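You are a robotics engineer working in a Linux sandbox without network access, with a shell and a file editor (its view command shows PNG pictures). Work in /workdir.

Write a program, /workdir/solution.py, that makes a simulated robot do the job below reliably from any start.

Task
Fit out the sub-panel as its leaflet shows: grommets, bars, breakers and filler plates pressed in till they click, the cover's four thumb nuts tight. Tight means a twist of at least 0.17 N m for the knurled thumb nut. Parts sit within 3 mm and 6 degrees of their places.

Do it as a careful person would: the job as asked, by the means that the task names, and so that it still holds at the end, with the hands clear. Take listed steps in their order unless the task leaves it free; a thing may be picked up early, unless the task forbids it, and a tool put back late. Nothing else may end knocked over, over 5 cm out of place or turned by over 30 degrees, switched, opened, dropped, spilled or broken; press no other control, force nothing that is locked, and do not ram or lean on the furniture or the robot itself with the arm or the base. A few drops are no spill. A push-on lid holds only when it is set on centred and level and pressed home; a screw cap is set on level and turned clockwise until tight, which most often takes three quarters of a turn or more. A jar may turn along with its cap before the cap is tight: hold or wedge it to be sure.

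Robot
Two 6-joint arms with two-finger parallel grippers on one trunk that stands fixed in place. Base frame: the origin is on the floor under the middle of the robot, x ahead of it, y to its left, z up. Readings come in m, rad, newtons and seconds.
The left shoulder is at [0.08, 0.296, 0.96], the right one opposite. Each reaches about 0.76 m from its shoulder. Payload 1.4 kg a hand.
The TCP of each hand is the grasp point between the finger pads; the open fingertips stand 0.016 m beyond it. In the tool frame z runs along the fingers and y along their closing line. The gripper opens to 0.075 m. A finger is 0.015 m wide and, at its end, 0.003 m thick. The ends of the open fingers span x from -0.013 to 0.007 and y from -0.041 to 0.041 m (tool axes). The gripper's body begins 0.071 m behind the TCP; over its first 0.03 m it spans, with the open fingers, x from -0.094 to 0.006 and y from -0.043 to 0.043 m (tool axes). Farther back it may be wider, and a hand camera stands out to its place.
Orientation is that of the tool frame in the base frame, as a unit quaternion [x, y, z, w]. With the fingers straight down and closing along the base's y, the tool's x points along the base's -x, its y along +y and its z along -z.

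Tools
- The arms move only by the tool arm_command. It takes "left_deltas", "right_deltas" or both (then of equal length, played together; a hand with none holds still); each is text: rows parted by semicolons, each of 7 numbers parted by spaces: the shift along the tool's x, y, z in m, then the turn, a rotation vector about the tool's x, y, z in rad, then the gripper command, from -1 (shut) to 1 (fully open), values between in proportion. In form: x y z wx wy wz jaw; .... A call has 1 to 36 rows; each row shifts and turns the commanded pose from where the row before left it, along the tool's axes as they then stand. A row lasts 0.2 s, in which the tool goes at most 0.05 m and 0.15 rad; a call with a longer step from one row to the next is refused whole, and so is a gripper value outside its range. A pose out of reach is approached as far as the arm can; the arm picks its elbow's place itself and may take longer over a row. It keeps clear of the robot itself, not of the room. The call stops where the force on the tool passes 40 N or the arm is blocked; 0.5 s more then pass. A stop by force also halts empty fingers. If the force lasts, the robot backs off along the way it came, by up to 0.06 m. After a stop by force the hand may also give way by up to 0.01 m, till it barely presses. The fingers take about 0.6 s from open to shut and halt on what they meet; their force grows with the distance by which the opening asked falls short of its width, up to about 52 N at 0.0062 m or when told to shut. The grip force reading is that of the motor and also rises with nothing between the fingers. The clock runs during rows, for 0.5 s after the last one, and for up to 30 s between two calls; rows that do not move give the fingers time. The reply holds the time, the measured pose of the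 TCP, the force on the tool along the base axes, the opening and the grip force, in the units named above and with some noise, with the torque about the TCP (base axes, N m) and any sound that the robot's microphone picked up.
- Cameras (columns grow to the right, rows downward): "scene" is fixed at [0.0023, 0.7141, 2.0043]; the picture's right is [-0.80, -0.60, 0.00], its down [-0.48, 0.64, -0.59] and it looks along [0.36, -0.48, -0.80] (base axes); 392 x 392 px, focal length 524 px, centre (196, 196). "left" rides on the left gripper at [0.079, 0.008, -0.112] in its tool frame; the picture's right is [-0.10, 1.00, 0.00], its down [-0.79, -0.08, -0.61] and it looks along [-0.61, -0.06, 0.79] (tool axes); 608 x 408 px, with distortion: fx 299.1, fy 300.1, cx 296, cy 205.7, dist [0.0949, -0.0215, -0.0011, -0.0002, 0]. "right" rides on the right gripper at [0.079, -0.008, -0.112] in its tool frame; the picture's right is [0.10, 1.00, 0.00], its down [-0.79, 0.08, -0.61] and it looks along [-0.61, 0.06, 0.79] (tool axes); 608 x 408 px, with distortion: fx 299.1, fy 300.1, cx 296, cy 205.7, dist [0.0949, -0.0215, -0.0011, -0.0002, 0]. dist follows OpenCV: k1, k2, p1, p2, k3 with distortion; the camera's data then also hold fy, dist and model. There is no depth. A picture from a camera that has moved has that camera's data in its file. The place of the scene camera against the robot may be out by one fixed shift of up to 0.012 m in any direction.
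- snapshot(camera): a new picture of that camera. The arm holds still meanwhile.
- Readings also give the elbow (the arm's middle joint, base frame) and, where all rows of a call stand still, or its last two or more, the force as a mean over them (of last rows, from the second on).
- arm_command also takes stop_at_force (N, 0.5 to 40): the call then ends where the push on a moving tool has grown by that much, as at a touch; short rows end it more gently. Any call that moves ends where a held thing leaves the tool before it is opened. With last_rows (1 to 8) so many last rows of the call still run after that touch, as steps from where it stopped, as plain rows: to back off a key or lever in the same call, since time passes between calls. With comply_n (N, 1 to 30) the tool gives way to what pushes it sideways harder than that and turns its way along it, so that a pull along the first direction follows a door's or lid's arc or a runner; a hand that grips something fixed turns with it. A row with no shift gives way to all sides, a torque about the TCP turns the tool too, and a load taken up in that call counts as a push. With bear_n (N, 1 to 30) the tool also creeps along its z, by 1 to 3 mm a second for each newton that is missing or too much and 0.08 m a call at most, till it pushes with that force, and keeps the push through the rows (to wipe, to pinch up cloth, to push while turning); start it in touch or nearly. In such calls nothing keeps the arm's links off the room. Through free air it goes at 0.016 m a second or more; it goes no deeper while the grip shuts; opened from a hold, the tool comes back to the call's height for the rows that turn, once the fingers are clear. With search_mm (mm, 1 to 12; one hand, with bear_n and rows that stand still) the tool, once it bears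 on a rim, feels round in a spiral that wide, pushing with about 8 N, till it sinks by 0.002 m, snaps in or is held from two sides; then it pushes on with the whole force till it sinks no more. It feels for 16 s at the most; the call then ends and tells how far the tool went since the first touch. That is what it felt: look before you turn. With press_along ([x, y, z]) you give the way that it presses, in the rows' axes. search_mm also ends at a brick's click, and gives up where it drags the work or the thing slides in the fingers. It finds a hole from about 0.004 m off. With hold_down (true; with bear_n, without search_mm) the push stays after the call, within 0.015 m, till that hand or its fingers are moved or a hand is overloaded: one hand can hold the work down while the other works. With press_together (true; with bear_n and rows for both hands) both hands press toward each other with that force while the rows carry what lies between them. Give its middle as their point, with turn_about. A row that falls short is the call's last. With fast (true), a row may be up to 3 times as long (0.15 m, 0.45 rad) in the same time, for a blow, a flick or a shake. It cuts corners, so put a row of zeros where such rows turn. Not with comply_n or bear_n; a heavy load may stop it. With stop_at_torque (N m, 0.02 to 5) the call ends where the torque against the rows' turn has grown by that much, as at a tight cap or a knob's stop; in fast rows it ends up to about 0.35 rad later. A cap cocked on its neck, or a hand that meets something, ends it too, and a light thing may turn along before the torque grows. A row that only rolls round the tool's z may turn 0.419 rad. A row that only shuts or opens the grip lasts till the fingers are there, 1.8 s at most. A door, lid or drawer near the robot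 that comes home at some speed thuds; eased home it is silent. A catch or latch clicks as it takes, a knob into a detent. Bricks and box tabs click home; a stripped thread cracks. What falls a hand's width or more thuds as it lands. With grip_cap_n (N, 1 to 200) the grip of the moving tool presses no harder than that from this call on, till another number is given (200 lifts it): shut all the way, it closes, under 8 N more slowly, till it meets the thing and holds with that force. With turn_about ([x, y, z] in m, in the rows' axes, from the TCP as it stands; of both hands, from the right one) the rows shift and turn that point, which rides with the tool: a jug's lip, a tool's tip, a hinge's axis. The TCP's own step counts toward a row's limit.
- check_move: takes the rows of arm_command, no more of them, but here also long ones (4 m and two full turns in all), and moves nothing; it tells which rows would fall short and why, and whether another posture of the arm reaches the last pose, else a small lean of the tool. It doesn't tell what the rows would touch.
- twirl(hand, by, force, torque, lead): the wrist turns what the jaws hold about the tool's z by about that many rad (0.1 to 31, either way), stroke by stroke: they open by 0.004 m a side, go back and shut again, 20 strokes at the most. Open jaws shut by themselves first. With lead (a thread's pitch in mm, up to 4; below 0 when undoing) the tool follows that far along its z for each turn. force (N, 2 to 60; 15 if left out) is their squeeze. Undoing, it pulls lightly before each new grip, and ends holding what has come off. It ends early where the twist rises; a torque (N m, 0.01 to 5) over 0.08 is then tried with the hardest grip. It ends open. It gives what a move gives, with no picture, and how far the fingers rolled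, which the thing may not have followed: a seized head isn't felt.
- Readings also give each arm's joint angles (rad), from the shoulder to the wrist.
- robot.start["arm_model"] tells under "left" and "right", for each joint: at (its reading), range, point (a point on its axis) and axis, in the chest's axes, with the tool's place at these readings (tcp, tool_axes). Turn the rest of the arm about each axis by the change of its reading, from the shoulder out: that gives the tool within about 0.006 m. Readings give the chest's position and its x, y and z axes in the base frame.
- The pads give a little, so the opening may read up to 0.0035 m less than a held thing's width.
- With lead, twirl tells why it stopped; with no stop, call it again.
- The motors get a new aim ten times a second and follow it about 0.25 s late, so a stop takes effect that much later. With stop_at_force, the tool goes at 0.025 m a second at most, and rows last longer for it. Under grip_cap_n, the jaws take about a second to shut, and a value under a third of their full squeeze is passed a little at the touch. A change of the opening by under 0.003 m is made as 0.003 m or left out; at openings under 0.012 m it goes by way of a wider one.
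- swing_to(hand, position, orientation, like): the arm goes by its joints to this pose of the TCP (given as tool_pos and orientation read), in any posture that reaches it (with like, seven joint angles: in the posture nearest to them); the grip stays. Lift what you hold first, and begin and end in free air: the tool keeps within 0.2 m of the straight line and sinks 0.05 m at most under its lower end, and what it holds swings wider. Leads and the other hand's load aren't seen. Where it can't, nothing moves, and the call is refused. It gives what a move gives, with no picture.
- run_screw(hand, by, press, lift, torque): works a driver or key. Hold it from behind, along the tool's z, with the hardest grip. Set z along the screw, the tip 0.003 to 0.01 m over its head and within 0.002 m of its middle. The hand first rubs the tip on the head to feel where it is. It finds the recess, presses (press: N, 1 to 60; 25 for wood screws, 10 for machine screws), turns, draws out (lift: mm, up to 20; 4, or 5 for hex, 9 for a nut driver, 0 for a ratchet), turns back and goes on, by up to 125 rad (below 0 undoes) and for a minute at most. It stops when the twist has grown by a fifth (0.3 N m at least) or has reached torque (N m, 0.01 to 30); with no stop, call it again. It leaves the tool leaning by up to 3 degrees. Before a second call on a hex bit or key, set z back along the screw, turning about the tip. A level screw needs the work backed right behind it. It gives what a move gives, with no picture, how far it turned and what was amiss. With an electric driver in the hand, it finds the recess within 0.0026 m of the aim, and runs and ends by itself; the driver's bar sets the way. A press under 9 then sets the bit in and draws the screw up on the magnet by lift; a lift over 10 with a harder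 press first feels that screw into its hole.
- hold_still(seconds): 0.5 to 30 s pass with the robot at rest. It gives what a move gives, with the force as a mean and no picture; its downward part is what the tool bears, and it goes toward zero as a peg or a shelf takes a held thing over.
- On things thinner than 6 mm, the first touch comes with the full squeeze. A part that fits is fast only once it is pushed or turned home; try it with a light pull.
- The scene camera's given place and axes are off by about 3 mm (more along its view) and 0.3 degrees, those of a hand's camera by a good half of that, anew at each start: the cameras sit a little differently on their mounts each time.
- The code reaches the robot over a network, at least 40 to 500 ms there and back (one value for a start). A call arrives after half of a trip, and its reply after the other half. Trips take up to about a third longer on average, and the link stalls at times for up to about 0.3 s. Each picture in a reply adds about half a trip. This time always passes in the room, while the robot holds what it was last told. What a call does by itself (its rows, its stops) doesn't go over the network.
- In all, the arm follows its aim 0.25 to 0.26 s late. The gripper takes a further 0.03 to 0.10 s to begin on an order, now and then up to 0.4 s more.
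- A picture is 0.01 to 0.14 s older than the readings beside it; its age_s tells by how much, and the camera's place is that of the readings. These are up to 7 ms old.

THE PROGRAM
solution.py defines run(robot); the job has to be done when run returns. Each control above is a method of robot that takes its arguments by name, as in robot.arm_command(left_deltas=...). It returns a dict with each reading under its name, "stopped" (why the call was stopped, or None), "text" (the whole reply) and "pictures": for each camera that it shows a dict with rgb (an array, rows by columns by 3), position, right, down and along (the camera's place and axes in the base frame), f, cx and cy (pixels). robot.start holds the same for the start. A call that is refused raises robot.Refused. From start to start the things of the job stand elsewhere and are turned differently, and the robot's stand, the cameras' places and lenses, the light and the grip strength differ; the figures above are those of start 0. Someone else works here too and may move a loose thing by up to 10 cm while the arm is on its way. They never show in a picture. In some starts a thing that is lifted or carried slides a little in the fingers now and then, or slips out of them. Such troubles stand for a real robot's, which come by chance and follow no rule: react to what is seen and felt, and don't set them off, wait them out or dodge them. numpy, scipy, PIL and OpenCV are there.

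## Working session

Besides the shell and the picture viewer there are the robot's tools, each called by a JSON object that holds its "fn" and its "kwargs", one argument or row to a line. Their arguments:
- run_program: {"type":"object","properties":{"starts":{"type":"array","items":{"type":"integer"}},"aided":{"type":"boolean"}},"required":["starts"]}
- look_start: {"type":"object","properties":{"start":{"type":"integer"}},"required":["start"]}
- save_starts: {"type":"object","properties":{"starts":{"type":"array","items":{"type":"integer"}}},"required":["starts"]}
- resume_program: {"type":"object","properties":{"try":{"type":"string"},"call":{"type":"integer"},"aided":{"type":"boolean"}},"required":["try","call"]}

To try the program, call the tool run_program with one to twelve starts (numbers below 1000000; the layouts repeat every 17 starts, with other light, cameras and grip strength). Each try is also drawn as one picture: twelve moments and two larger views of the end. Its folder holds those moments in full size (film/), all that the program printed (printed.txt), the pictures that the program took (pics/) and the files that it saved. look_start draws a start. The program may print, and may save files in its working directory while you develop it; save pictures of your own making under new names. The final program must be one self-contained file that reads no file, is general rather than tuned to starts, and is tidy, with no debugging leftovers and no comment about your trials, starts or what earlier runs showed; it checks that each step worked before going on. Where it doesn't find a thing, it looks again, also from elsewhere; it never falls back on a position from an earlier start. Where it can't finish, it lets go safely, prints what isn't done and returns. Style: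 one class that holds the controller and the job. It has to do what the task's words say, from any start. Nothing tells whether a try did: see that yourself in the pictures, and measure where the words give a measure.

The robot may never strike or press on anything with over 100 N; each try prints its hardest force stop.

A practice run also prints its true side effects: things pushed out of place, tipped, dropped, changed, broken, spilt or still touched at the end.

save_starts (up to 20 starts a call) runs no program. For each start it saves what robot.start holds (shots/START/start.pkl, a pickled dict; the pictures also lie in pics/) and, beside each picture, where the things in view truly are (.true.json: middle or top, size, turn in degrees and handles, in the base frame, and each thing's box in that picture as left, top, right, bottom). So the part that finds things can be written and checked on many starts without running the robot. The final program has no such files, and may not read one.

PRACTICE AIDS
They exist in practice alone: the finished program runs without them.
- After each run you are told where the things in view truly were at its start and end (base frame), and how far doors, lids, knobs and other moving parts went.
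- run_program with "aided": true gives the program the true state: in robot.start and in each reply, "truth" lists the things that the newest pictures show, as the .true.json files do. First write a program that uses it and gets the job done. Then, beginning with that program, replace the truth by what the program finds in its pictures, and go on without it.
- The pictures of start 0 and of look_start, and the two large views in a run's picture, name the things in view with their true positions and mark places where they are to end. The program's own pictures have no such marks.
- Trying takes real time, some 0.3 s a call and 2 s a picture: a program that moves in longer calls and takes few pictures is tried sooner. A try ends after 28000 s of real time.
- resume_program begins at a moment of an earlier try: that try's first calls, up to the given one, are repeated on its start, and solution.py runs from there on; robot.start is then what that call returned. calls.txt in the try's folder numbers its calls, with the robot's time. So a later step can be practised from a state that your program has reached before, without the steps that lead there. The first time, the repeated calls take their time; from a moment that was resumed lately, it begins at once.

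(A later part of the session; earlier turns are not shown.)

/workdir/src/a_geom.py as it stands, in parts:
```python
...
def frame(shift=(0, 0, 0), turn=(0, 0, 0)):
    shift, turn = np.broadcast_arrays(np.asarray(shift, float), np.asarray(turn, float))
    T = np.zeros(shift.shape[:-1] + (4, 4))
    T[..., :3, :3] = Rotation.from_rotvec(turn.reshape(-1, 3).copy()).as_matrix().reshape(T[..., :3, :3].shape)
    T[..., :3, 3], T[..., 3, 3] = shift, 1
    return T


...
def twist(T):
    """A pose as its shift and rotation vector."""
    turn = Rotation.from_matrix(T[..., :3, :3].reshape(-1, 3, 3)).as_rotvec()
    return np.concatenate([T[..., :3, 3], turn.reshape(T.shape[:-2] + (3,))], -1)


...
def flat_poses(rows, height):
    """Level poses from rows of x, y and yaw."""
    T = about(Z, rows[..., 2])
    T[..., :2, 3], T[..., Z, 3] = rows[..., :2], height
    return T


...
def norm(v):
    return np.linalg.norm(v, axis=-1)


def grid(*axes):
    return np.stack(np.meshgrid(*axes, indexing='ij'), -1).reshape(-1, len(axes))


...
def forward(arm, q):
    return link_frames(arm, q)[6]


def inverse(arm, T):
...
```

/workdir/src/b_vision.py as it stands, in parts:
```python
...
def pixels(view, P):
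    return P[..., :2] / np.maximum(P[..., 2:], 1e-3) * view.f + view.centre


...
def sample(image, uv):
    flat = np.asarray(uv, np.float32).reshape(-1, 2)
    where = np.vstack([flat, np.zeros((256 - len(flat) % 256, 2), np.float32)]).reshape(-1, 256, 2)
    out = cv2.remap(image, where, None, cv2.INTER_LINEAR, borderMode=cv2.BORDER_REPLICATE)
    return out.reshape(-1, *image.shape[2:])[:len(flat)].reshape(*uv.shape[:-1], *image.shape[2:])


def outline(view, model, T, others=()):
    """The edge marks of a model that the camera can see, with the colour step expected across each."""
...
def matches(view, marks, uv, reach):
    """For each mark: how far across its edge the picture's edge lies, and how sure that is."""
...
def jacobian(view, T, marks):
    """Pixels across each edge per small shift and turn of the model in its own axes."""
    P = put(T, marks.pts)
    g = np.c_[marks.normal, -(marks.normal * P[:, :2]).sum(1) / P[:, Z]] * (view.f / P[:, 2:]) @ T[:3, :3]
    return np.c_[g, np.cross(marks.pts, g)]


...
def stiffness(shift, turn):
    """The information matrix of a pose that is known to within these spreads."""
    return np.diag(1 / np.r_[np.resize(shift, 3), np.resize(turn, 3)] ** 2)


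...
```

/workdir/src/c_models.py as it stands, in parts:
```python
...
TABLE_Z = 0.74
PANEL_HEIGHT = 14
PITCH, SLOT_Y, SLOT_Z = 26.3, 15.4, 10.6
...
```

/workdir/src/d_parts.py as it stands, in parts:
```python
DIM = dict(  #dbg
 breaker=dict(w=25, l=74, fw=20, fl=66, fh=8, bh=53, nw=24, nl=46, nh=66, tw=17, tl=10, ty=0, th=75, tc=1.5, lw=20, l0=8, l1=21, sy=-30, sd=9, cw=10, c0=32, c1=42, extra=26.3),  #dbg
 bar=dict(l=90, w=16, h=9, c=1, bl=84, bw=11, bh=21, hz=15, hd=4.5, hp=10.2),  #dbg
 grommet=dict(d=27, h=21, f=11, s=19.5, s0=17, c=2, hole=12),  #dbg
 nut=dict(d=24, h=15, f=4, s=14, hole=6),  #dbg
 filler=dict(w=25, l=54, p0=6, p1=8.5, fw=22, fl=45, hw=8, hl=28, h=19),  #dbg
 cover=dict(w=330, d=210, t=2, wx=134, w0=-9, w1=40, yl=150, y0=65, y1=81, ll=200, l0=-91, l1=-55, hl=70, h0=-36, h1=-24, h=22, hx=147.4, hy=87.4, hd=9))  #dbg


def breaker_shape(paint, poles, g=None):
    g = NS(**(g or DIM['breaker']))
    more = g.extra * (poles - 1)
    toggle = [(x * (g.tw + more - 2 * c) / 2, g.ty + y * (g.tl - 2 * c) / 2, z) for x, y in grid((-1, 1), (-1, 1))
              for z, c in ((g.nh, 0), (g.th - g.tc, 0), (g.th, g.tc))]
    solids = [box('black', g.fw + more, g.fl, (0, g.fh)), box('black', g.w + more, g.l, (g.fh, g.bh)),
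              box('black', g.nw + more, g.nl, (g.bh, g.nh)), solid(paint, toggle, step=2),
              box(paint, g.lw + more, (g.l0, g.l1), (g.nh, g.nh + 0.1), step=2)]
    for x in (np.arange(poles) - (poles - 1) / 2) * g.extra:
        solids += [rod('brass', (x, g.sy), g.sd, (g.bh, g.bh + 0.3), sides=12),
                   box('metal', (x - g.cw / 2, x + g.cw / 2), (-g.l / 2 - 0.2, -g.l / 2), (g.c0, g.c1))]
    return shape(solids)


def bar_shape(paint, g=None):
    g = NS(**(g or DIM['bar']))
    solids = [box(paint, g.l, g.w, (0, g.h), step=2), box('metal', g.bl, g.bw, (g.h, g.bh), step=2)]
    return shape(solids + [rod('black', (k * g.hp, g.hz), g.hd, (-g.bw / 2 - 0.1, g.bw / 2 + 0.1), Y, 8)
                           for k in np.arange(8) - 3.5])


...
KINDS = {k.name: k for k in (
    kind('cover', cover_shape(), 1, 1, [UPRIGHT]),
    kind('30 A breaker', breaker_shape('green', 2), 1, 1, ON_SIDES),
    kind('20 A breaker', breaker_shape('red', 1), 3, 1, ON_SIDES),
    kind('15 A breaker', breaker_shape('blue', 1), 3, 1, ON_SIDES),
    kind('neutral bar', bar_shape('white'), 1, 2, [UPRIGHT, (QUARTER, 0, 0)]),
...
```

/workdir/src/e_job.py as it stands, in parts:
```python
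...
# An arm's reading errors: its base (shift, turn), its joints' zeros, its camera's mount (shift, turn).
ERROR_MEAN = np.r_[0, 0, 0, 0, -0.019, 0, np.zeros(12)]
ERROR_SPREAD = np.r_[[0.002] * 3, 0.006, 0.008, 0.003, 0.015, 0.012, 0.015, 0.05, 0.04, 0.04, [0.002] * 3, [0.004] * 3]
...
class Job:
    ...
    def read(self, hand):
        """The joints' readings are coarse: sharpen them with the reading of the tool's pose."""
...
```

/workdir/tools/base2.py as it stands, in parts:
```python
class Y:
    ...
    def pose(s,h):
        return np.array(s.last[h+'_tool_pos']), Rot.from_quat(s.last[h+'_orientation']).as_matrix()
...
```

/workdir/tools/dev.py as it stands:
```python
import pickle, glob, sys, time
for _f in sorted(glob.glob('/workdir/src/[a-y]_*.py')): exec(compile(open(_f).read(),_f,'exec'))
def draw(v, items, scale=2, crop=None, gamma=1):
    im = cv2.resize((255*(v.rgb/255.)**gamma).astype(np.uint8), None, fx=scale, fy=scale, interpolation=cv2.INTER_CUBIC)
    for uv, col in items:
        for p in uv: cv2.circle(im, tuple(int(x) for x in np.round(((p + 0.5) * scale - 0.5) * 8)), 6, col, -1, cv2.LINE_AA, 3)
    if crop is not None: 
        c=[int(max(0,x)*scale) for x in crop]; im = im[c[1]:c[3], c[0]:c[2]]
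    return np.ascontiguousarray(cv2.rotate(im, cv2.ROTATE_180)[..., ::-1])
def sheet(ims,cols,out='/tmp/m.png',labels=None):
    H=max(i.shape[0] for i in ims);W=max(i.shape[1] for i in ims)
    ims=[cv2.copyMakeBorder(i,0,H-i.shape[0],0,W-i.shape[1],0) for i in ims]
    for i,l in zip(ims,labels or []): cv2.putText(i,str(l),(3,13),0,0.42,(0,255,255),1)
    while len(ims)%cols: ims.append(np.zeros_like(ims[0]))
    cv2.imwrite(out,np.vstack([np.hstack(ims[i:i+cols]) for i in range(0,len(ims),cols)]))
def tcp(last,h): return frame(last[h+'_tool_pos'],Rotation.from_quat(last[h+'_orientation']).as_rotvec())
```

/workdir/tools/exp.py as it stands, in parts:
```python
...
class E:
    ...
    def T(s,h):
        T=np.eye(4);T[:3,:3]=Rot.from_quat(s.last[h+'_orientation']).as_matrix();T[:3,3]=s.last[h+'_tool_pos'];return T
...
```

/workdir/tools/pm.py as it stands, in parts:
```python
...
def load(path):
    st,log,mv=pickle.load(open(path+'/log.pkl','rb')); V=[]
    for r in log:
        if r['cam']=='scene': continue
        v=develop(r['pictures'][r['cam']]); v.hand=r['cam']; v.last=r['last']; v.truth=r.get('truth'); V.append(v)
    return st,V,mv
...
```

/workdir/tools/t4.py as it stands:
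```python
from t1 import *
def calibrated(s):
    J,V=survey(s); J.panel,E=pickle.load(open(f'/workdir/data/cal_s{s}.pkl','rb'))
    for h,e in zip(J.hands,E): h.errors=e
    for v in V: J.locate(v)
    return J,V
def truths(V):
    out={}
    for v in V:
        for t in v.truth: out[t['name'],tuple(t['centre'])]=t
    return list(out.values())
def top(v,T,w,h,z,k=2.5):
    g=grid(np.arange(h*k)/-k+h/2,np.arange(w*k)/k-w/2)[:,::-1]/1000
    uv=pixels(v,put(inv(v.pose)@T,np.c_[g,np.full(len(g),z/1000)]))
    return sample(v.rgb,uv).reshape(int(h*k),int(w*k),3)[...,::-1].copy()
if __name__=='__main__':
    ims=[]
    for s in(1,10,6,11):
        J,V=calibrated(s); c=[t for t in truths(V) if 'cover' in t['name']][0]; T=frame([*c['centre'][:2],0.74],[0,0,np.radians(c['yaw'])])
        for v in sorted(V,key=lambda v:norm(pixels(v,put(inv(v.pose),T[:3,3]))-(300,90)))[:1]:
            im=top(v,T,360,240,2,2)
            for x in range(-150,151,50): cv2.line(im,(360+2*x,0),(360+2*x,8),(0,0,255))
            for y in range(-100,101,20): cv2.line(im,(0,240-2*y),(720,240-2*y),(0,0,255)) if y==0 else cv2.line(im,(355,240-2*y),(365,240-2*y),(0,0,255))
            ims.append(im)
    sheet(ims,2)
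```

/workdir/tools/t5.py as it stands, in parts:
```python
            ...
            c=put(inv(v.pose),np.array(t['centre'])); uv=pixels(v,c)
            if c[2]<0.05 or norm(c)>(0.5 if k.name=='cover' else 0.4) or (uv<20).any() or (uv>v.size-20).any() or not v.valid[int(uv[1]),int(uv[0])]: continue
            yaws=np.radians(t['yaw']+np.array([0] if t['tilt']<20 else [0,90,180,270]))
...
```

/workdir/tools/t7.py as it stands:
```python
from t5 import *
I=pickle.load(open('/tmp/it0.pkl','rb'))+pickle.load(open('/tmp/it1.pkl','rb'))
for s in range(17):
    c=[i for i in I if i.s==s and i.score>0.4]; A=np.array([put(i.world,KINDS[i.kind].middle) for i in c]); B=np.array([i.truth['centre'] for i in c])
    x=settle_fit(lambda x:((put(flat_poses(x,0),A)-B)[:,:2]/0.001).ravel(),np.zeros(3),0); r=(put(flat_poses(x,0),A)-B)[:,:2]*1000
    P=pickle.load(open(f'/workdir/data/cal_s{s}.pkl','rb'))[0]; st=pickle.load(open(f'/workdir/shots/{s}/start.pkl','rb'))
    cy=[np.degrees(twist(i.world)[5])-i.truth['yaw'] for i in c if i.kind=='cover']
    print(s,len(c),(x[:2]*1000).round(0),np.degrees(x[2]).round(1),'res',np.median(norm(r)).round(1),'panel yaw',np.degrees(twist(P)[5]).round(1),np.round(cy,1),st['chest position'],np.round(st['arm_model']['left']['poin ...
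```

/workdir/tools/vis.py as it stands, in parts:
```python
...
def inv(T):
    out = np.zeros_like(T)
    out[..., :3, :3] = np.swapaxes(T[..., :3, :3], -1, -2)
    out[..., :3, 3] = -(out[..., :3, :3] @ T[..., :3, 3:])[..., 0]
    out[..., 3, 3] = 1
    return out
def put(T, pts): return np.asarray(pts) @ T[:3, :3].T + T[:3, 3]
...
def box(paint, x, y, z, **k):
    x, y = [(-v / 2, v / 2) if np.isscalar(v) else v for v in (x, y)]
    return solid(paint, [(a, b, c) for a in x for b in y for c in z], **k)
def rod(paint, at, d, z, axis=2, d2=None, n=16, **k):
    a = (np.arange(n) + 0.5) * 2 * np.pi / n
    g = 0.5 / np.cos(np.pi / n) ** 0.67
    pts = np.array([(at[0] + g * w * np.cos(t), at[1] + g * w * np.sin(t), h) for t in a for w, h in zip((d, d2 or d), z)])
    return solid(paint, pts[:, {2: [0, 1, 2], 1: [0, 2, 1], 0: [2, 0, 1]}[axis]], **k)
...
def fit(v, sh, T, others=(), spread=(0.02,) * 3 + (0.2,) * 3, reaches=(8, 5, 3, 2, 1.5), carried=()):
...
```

View /tmp/m.png

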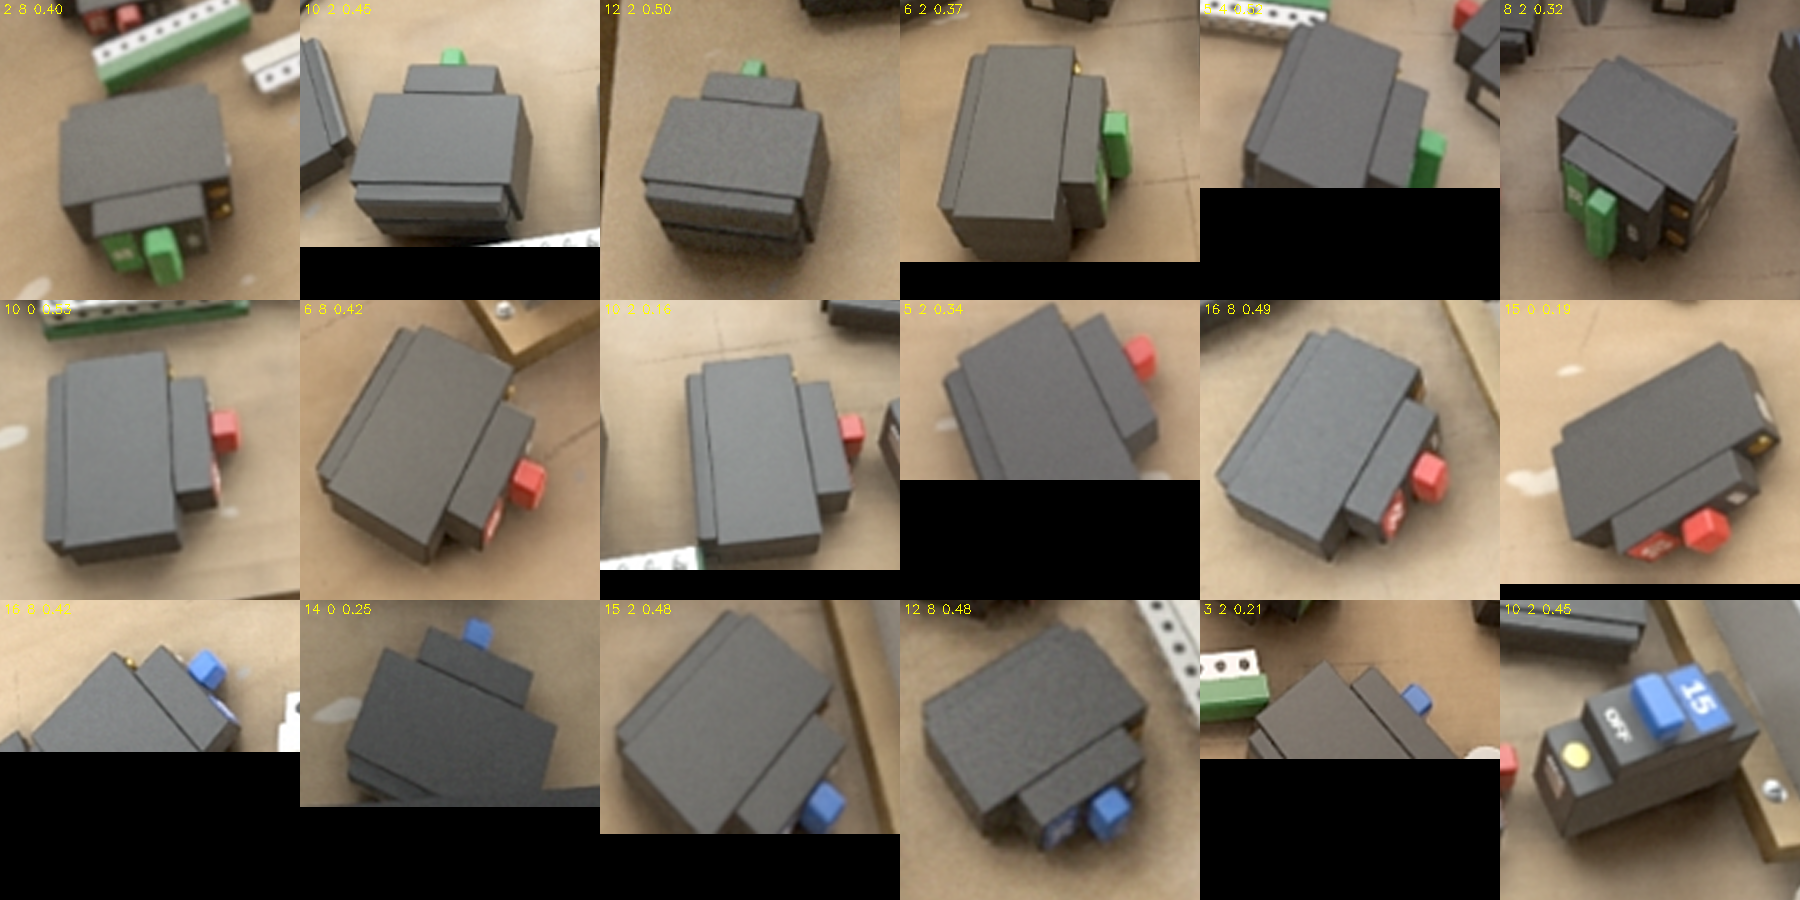

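```bash
cd /workdir && export OMP_NUM_THREADS=1 OPENBLAS_NUM_THREADS=1 && python3 - <<'E'
import re
s=open('src/d_parts.py').read()
s=s.replace("breaker=dict(w=25, l=74, fw=20, fl=66, fh=8, bh=53, nw=24, nl=46, nh=66, tw=17, tl=10, ty=0, th=75, tc=1.5, lw=20, l0=8, l1=21, sy=-30, sd=9, cw=10, c0=32, c1=42, extra=26.3)",
"breaker=dict(w=25, l=73.4, fw=20, f0=-32, f1=32, fh=8, bh=49, nw=23.4, nl=46, nh=64, tw=14, tl=11, ty=0, th=75, tc=1.0, lw=20, l0=7, l1=21, sy=-30, sd=8, sh=1.5, cw=10, c0=32, c1=42, extra=26.3)")
s=s.replace("solids = [box('black', g.fw + more, g.fl, (0, g.fh)), box('black', g.w + more, g.l, (g.fh, g.bh)),","solids = [box('black', g.w + more, g.l, (g.fh, g.bh)),")
s=s.replace("solids += [rod('brass', (x, g.sy), g.sd, (g.bh, g.bh + 0.3), sides=12),","solids += [box('black', (x - g.fw / 2, x + g.fw / 2), (g.f0, g.f1), (0, g.fh)), rod('brass', (x, g.sy), g.sd, (g.bh, g.bh + g.sh), sides=12),")
s=s.replace("bar=dict(l=90, w=16, h=9, c=1, bl=84, bw=11, bh=21, hz=15, hd=4.5, hp=10.2)","bar=dict(l=90, w=16, h=10, c=1, bl=84, bw=11, bh=21, hz=15.5, hd=4.5, hp=10.2)")
open('src/d_parts.py','w').write(s)
E
cat > tools/tune.py <<'E'
from t5 import *
from scipy.spatial import cKDTree
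def dims_jac(fn,P,keys):
    sh=fn(P); key=lambda s: np.c_[s.marks[:,:3]*1000,(s.marks[:,6:9]+s.marks[:,9:])*300,s.owner*1000.]
    dP=[]
    for k in keys:
        s2=fn({**P,k:P[k]+0.05}); j=cKDTree(key(s2)).query(key(sh))[1]; d=s2.marks[j,:3]-sh.marks[:,:3]; t=sh.marks[:,3:6]; d-=t*(d*t).sum(1)[:,None]; d[np.linalg.norm(d,axis=1)>2e-4]=0; dP.append(d/0.05)
    return sh,np.array(dP)
FN={'cover':('cover',cover_shape),'30 A breaker':('breaker',lambda g:breaker_shape('green',2,g)),'20 A breaker':('breaker',lambda g:breaker_shape('red',1,g)),'15 A breaker':('breaker',lambda g:breaker_shape('blue',1,g)),
 'neutral bar':('bar',lambda g:bar_shape('white',g)),'ground bar':('bar',lambda g:bar_shape('green',g)),'filler plate':('filler',filler_shape),'grommet':('grommet',grommet_shape),'thumb nut':('nut',nut_shape)}
def tune(name,its,fixed,reaches=(4,3,3,2,2,1.5,1.5),sig=1.5):
    """its: NS(v,T,kind,others,prior,T0)"""
    P=dict(DIM[name]); P0=dict(P); keys=[k for k in P if k not in fixed]
    for reach in reaches:
        M={k:dims_jac(FN[k][1],P,keys) for k in {i.kind for i in its}}
        H=np.eye(len(keys))/sig**2*len(its)/20; b=H@np.array([P0[k]-P[k] for k in keys]); keep=[]; sc=[]
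        for it in its:
            sh,dP=M[it.kind]; f=fit(it.v,sh,it.T,it.others,it.prior,(reach,),it.T0)
            if not f: continue
            it.T=f.T; it.score=f.score; sc.append(f.score)
            if f.score<0.3: continue
            m=outline(it.v,sh,it.T,it.others); off,sure=matches(it.v,m,m.uv,reach); Jp=jacobian(it.v,it.T,m); Jd=np.einsum('ni,kni->nk',Jp[:,:3],dP[:,m.idx])
            w=sure/(1+(off/(reach/2))**2)**2/4; A=Jp.T@(Jp*w[:,None])+it.prior; B=Jp.T@(Jd*w[:,None]); a=Jp.T@(w*off)-it.prior@twist(inv(it.T0)@it.T)
            H+=Jd.T@(Jd*w[:,None])-B.T@np.linalg.solve(A,B); b+=Jd.T@(w*off)-B.T@np.linalg.solve(A,a)
        d=np.linalg.solve(H,b)
        for k,x in zip(keys,d): P[k]+=x
    sd=np.sqrt(np.diag(np.linalg.inv(H)))
    print(name,len(its),'score',np.percentile(sc,[10,50,90]).round(2)); print('  ',name+'=dict('+', '.join(f'{k}={v:.1f}' for k,v in P.items())+')'); print('   sd',*[f'{k}:{x:.2f}' for k,x in zip(keys,sd) if x>0.15])
    return P
if __name__=='__main__':
    items=pickle.load(open('/tmp/it0.pkl','rb'))+pickle.load(open('/tmp/it1.pkl','rb')); C={}
    FIX=dict(breaker='w th extra tc'.split(),bar='l w c'.split(),grommet='d h s0 c'.split(),nut='d h'.split(),filler='w l h'.split(),cover='w d h'.split())
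    for name in sys.argv[1].split(','):
        its=[i for i in items if FN[i.kind][0]==name and i.s not in (7,14) and i.score>0.3 and norm(i.T[:3,3])<(0.45 if name=='cover' else 0.34)]
        its=sorted(its,key=lambda i:-i.count*i.score)[:90]
        for it in its:
            if it.s not in C:
                J,V=calibrated(it.s)
                C[it.s]=J,V
            J,V=C[it.s]; it.v=v=V[it.i]; it.others=[(PANEL,inv(v.pose)@J.panel),(TABLE,inv(v.pose)@frame((0,0,TABLE_Z-0.012)))]
            W=v.pose@it.T; k=KINDS[it.kind]; L=W@inv(k.rests[it.rest]); it.T0=inv(v.pose)@flat_poses(twist(L)[[0,1,5]],TABLE_Z-0.003)@k.rests[it.rest]
            up=(v.pose@it.T0)[2,:3]; it.prior=stiffness(0.01,0.1); it.prior[3:,3:]+=(np.eye(3)-np.outer(up,up))/0.006**2; it.prior[:3,:3]+=np.outer(up,up)/0.004**2
        tune(name,its,FIX[name])
        z=[(it.v.pose@it.T@inv(KINDS[it.kind].rests[it.rest]))[2,3]-TABLE_Z for it in its if it.score>0.5]; print('   z',np.percentile(np.array(z)*1000,[10,50,90]).round(1))
E
cd tools; (python3 t5.py 0 & python3 t5.py 1; wait); (python3 tune.py breaker,nut,filler > /tmp/a & python3 tune.py bar,grommet,cover >/tmp/b; wait); cat /tmp/a /tmp/b
```

```text
Traceback (most recent call last):
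  File "/workdir/tools/tune.py", line 43, in <module>
    tune(name,its,FIX[name])
    ~~~~^^^^^^^^^^^^^^^^^^^^
  File "/workdir/tools/tune.py", line 25, in tune
    d=np.linalg.solve(H,b)
numpy.linalg.LinAlgError: Singular matrix
Traceback (most recent call last):
  File "/workdir/tools/tune.py", line 43, in <module>
    tune(name,its,FIX[name])
    ~~~~^^^^^^^^^^^^^^^^^^^^
  File "/workdir/tools/tune.py", line 25, in tune
    d=np.linalg.solve(H,b)
numpy.linalg.LinAlgError: Singular matrix
```

```bash
cd /workdir/tools && export OMP_NUM_THREADS=1 OPENBLAS_NUM_THREADS=1 && python3 - <<'E'
import pickle,collections,numpy as np
items=pickle.load(open('/tmp/it0.pkl','rb'))+pickle.load(open('/tmp/it1.pkl','rb'))
S=collections.defaultdict(list)
for i in items: S[i.kind].append(i.score)
for k,v in S.items(): print(k,len(v),np.percentile(v,[10,50,90]).round(2))
E
cat /tmp/a /tmp/b
```

```text
cover 31 [0.4  0.52 0.58]
grommet 23 [0.73 0.82 0.86]
ground bar 8 [0.59 0.64 0.71]
30 A breaker 9 [0.19 0.33 0.5 ]
thumb nut 25 [0.5  0.56 0.64]
filler plate 7 [0.59 0.66 0.75]
neutral bar 9 [0.43 0.64 0.7 ]
20 A breaker 9 [0.38 0.51 0.61]
15 A breaker 11 [0.25 0.45 0.58]
```

```bash
cd /workdir/tools && export OMP_NUM_THREADS=1 OPENBLAS_NUM_THREADS=1 && python3 - <<'E'
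import pickle,collections,numpy as np
items=pickle.load(open('/tmp/it0.pkl','rb'))+pickle.load(open('/tmp/it1.pkl','rb'))
print(collections.Counter(i.s for i in items), np.percentile([np.linalg.norm(i.T[:3,3]) for i in items],[10,50,90]))
E
ls -la /tmp/it*.pkl; python3 - <<'E'
from t5 import *
J,V=calibrated(3); print(len(V),[len(v.truth) for v in V], len(truths(V)))
E
```

```text
Counter({6: 14, 16: 14, 15: 13, 10: 12, 14: 11, 13: 11, 8: 8, 11: 8, 2: 6, 12: 6, 5: 6, 3: 5, 9: 5, 1: 4, 0: 3, 4: 3, 7: 3}) [0.38123975 0.39993476 0.46455161]
-rw-r--r-- 1 agent agent      48287 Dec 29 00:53 /tmp/it0.pkl
-rw-r--r-- 1 agent agent      35675 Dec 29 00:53 /tmp/it1.pkl
-rw-r--r-- 1 agent agent 1285364347 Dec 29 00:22 /tmp/items.pkl
12 [16, 16, 16, 16, 16, 16, 16, 16, 16, 16, 16, 16] 16
```

```bash
cd /workdir/tools && rm /tmp/items.pkl; export OMP_NUM_THREADS=1 OPENBLAS_NUM_THREADS=1 && sed -i "s/norm(c)>(0.5 if k.name=='cover' else 0.4)/norm(c)>0.5/" t5.py && sed -i "s/<(0.45 if name=='cover' else 0.34)\]/<0.5]/" tune.py && (python3 t5.py 0 & python3 t5.py 1; wait); (python3 tune.py breaker,nut,filler > /tmp/a & python3 tune.py bar,grommet,cover >/tmp/b; wait); cat /tmp/a /tmp/b
```

```text
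breaker 90 score [0.51 0.62 0.73]
   breaker=dict(w=25.0, l=72.4, fw=18.9, f0=-31.9, f1=31.8, fh=8.5, bh=48.5, nw=23.5, nl=44.9, nh=63.2, tw=16.1, tl=11.5, ty=-1.9, th=75.0, tc=1.0, lw=22.8, l0=8.0, l1=21.5, sy=-29.9, sd=8.8, sh=2.3, cw=11.5, c0=29.5, c1=42.4, extra=26.3)
   sd fw:0.27 f0:0.21 f1:0.21 fh:0.18 nw:0.17 nl:0.18 tw:0.23 tl:0.20 lw:0.27 l0:0.21 l1:0.19 sy:0.21 sd:0.25 sh:0.40 cw:0.23 c0:0.39 c1:0.29
   z [-4.8 -4.  -3.3]
nut 90 score [0.68 0.74 0.8 ]
   nut=dict(d=24.0, h=15.0, f=5.3, s=14.0, hole=4.4)
   sd f:0.28 s:0.71
   z [-2.9 -2.7 -2.6]
filler 25 score [0.65 0.72 0.79]
   filler=dict(w=25.0, l=54.0, p0=6.0, p1=9.2, fw=20.0, fl=45.2, hw=9.4, hl=27.7, h=19.0)
   sd p0:0.48 p1:0.33 fw:0.63 fl:1.22 hw:0.25 hl:0.45
   z [-3.7 -3.3 -2.7]
bar 64 score [0.38 0.68 0.78]
   bar=dict(l=90.0, w=16.0, h=9.9, c=1.0, bl=85.3, bw=11.2, bh=22.2, hz=16.2, hd=3.8, hp=10.4)
   sd bl:0.26 bw:0.18
   z [-4.1 -3.1 -2.2]
grommet 90 score [0.76 0.84 0.9 ]
   grommet=dict(d=27.0, h=21.0, f=8.9, s=19.3, s0=17.0, c=2.0, hole=11.9)
   sd f:0.31 s:0.28
   z [-2.8 -2.5 -2.3]
cover 26 score [0.54 0.61 0.68]
   cover=dict(w=330.0, d=210.0, t=0.2, wx=133.3, w0=-7.2, w1=42.6, yl=149.5, y0=66.8, y1=82.0, ll=201.2, l0=-90.5, l1=-53.8, hl=67.6, h0=-35.5, h1=-24.0, h=22.0, hx=147.3, hy=87.1, hd=8.1)
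   sd t:0.19 wx:0.32 yl:0.44 ll:0.34 hl:0.34 h0:0.15 hx:0.19 hy:0.17 hd:0.23
   z [-5.9 -4.5 -3.5]
```

```bash
cd /workdir && export OMP_NUM_THREADS=1 OPENBLAS_NUM_THREADS=1 && python3 - <<'E'
s=open('src/d_parts.py').read()
import re
new='''DIM = dict(  #dbg
 breaker=dict(w=25.0, l=72.4, fw=18.9, f0=-31.9, f1=31.8, fh=8.5, bh=48.5, nw=23.5, nl=44.9, nh=63.2, tw=16.1, tl=11.5, ty=-1.9, th=75.0, tc=1.0, lw=22.8, l0=8.0, l1=21.5, sy=-29.9, sd=8.8, sh=2.3, cw=11.5, c0=29.5, c1=42.4, extra=26.3),  #dbg
 bar=dict(l=90.0, w=16.0, h=9.9, c=1.0, bl=85.3, bw=11.2, bh=22.2, hz=16.2, hd=3.8, hp=10.4),  #dbg
 grommet=dict(d=27.0, h=21.0, f=8.9, s=19.3, s0=17.0, c=2.0, hole=11.9),  #dbg
 nut=dict(d=24.0, h=15.0, f=5.3, s=14.0, hole=4.4),  #dbg
 filler=dict(w=25.0, l=54.0, p0=6.0, p1=9.2, fw=20.0, fl=45.2, hw=9.4, hl=27.7, h=19.0),  #dbg
 cover=dict(w=330.0, d=210.0, t=1.5, wx=133.3, w0=-8.2, w1=41.6, yl=149.5, y0=66.8, y1=82.0, ll=201.2, l0=-90.5, l1=-53.8, hl=67.6, h0=-35.5, h1=-24.0, h=22.0, hx=147.3, hy=87.1, hd=8.1))  #dbg
'''
s=new+s[s.index('\n\ndef breaker_shape'):]
open('src/d_parts.py','w').write('\n\n'+s)
s=open('src/c_models.py').read().replace('PANEL_HEIGHT = 14','PANEL_HEIGHT = 18'); open('src/c_models.py','w').write(s)
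s=open('src/e_job.py').read().replace('ERROR_MEAN = np.r_[0, 0, 0, 0, -0.019, 0, np.zeros(12)]','ERROR_MEAN = np.r_[0, 0, 0, 0, -0.016, 0, 0, 0.01, 0.015, -0.017, np.zeros(8)]'); open('src/e_job.py','w').write(s)
E
cd tools; (python3 t1.py 0 >/tmp/a & python3 t1.py 1 >/tmp/b; wait); grep rms /tmp/a /tmp/b | cut -d: -f2; python3 t7.py | tail -12; python3 - <<'E'
from dev import *
import os
rows={0:[],1:[]}
for r in ['008_start0','011_start0']+['005_start%d'%i for i in range(9)]:
    st,log,mv=pickle.load(open(f'/workdir/runs/{r}/log.pkl','rb')); J=Job(NS(start=st))
    for m in mv:
        if len(m)!=3: continue
        h,c,rep=m
        if rep['stopped']: continue
        hd=J.hands[h=='right']; J.reading=rep; J.read(hd); qc=inverse(hd.arm,c); T=forward(hd.arm,hd.q)
        Jm=twist(inv(T)@forward(hd.arm,hd.q+1e-4*np.eye(6))).T*1e4; W=np.r_[T[:3,:3].T@hd.force,T[:3,:3].T@hd.moment]
        rows[h=='right'].append(np.r_[qc-hd.q,Jm.T@W])
print(rep['text'])
for k in rows:
    A=np.array(rows[k]); print(len(A))
    if len(A)<5: continue
    for j in range(6):
        p=np.polyfit(A[:,j],A[:,6+j],1); print(j,'e mean/sd mrad',(A[:,j].mean()*1e3).round(1),(A[:,j].std()*1e3).round(1),'tau',A[:,6+j].mean().round(2),A[:,6+j].std().round(2),'slope',p.round(2),'corr',np.corrcoef(A[:,j],A[:,6+j])[0,1].round(2))
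E
```

```text
0 | 5.3s [ 0.561 -0.088 -1.587] rms 0.93 [1, 1]
2 | 4.7s [ 0.47 -0.13 -1.57] rms 0.59 [1, 1]
4 | 5.0s [ 0.526 -0.028 -1.57 ] rms 0.85 [1, 1]
6 | 4.2s [ 0.432 -0.025 -1.557] rms 0.62 [1, 1]
8 | 4.6s [ 0.471 -0.026 -1.562] rms 0.82 [1, 1]
10 | 4.6s [ 0.469 -0.031 -1.573] rms 0.74 [1, 1]
12 | 4.7s [ 0.475 -0.125 -1.562] rms 0.61 [1, 1]
14 | 4.7s [ 0.362 -0.134 -1.575] rms 0.58 [1, 0]
16 | 4.6s [ 0.415  0.026 -1.55 ] rms 0.67 [1, 1]
1 | 5.5s [ 0.575 -0.089 -1.586] rms 0.87 [1, 1]
3 | 4.6s [ 0.478 -0.176 -1.57 ] rms 0.54 [1, 1]
5 | 4.9s [ 0.517 -0.138 -1.578] rms 0.73 [1, 1]
7 | 4.4s [ 0.502 -0.072 -1.557] rms 1.25 [1, 1]
9 | 4.9s [ 0.521 -0.03  -1.569] rms 0.87 [1, 1]
11 | 4.8s [ 0.465  0.014 -1.586] rms 0.65 [1, 1]
13 | 4.8s [ 0.476 -0.081 -1.574] rms 0.59 [1, 1]
15 | 4.7s [ 0.423  0.02  -1.566] rms 0.66 [1, 1]
5 35 [5. 5.] 0.4 res 2.3 panel yaw -90.4 [0.] [-0.0, -0.0, 0.9601] [ 0.06    0.3    -0.0409] [ 0.06   -0.3    -0.0409]
6 32 [-10.   1.] -0.8 res 3.0 panel yaw -89.2 [1.1] [0.0001, 0.0001, 0.96] [ 0.06    0.3    -0.0409] [ 0.06   -0.3    -0.0409]
7 17 [20.  3.] -0.6 res 2.4 panel yaw -89.2 [0.3] [0.0001, 0.0, 0.9599] [ 0.06    0.3    -0.0409] [ 0.06   -0.3    -0.0409]
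8 40 [2. 1.] -0.5 res 2.6 panel yaw -89.5 [0.4 0.7 0.4] [-0.0002, -0.0002, 0.96] [ 0.06    0.3    -0.0409] [ 0.06   -0.3    -0.0409]
9 33 [1. 2.] -0.3 res 2.3 panel yaw -89.9 [-0.3 -0.6] [-0.0, -0.0, 0.96] [ 0.06    0.3    -0.0409] [ 0.06   -0.3    -0.0409]
10 36 [ 4. -1.] 0.1 res 2.5 panel yaw -90.1 [-0.5 -0.3 -0.4] [0.0, 0.0, 0.9601] [ 0.06    0.3    -0.0409] [ 0.06   -0.3    -0.0409]
11 42 [ 8. -2.] 0.8 res 2.4 panel yaw -90.8 [-0.9 -1.3] [-0.0, -0.0001, 0.9601] [ 0.06    0.3    -0.0409] [ 0.06   -0.3    -0.0409]
12 31 [-2. -1.] -0.4 res 2.6 panel yaw -89.5 [-0.1] [0.0001, 0.0003, 0.9601] [ 0.06    0.3    -0.0409] [ 0.06   -0.3    -0.0409]
13 36 [-3. -0.] 0.2 res 2.7 panel yaw -90.2 [0.1 0.1 0.3] [0.0001, 0.0, 0.9601] [ 0.06    0.3    -0.0409] [ 0.06   -0.3    -0.0409]
14 35 [ 1. -4.] 1.9 res 5.1 panel yaw -90.3 [-0.1] [-0.0, -0.0002, 0.96] [ 0.06    0.3    -0.0409] [ 0.06   -0.3    -0.0409]
15 33 [-2.  4.] -0.4 res 2.7 panel yaw -89.7 [0.2 0.3] [0.0001, -0.0002, 0.9601] [ 0.06    0.3    -0.0409] [ 0.06   -0.3    -0.0409]
16 39 [6. 3.] -1.3 res 2.8 panel yaw -88.8 [0.8 1.4] [0.0, -0.0001, 0.96] [ 0.06    0.3    -0.0409] [ 0.06   -0.3    -0.0409]
time: 108.3
left_tool_pos: [0.2937, 0.3859, 1.0003]
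left_orientation: [-0.175, 0.984, 0.011, 0.039]
left_force: [0.5, -1.3, 0.4]
left_moment: [0.0, 0.01, 0.04]
left_width: 0.0
left_grip_force: 39.0
left_joint angles: [-0.349, 0.009, 0.0, 1.726, 1.326, 1.578, 0.003]
left_elbow: [0.0809, 0.308, 1.2238]
right_tool_pos: [0.6482, -0.2863, 0.9234]
right_orientation: [0.086, 0.924, 0.032, 0.37]
right_force: [-1.0, -0.9, 0.5]
right_moment: [-0.02, 0.02, 0.04]
right_width: 0.0
right_grip_force: 40.0
right_joint angles: [0.012, 0.763, 0.0, 1.141, 0.475, 1.585, 0.192]
right_elbow: [0.2619, -0.297, 1.1509]
right joints allow a turn about the tool's z of: [1.745, -2.269]
chest position: [-0.0001, 0.0001, 0.96]
chest axes: [[1.0, 0.0, 0.0], [0.0, 1.0, 0.0], [0.0, 0.0, 1.0]]
20
0 e mean/sd mrad 0.8 2.7 tau -0.04 0.17 slope [-2.948e+01 -1.000e-02] corr -0.48
1 e mean/sd mrad 3.1 10.9 tau 0.05 0.38 slope [ 1.841e+01 -1.000e-02] corr 0.53
2 e mean/sd mrad -3.5 9.3 tau 0.12 0.95 slope [-70.23  -0.12] corr -0.69
3 e mean/sd mrad -0.5 5.6 tau 0.11 0.67 slope [67.11  0.14] corr 0.56
4 e mean/sd mrad 0.3 2.0 tau -0.02 0.09 slope [ 9.65 -0.02] corr 0.22
5 e mean/sd mrad 1.6 7.4 tau 0.04 0.07 slope [2.65 0.04] corr 0.27
106
0 e mean/sd mrad -1.1 3.5 tau -0.02 0.29 slope [-22.4   -0.05] corr -0.27
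1 e mean/sd mrad 0.2 11.3 tau 0.03 0.44 slope [-12.91   0.03] corr -0.33
2 e mean/sd mrad 1.3 3.5 tau 0.04 0.78 slope [-24.62   0.07] corr -0.11
3 e mean/sd mrad -1.9 5.3 tau 0.04 0.62 slope [6.2  0.05] corr 0.05
4 e mean/sd mrad 0.2 6.0 tau 0.01 0.09 slope [2.03 0.01] corr 0.13
5 e mean/sd mrad 0.7 4.4 tau -0.01 0.05 slope [-4.49 -0.01] corr -0.43
```

```bash
cd /workdir && df -h . /tmp | cat; export OMP_NUM_THREADS=1; cd tools; python3 - <<'E'
from t5 import *
import matplotlib
E
python3 - <<'E'
from t5 import *
# top-down mosaics of four layouts
ims=[]
for s in (0,3,11,14):
    J,V=calibrated(s); g=grid(np.arange(1.05,0.1,-0.002),np.arange(0.75,-0.75,-0.002)); H,W=475,750
    P=np.c_[g,np.full(len(g),0.74)]; best=np.full(len(g),9.); out=np.zeros((len(g),3),np.uint8)
    for v in V:
        Q=put(inv(v.pose),P); uv=pixels(v,Q); ok=(Q[:,2]>0)&(uv>0).all(1)&(uv<v.size-1).all(1); ok&=sample(v.valid.astype(np.float32),uv)>0.9
        d=norm(Q); ok&=d<best; out[ok]=sample(v.rgb,uv[ok]); best[ok]=d[ok]
    im=out.reshape(H,W,3)[...,::-1].copy()
    for x in np.arange(0.2,1.01,0.2): cv2.putText(im,'%.1f'%x,(0,int((1.05-x)/0.002)),0,0.4,(0,255,255))
    for y in np.arange(-0.6,0.61,0.2): cv2.putText(im,'|%.1f'%y,(int((0.75-y)/0.002),470),0,0.4,(0,255,255))
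    ims.append(im)
sheet(ims,2)
E
```

```text
Filesystem      Size  Used Avail Use% Mounted on
/dev/vda        252G  2.1G   80G   3% /
/dev/vda        252G  2.1G   80G   3% /Traceback (most recent call last):
  File "<stdin>", line 2, in <module>
ModuleNotFoundError: No module named 'matplotlib'
```

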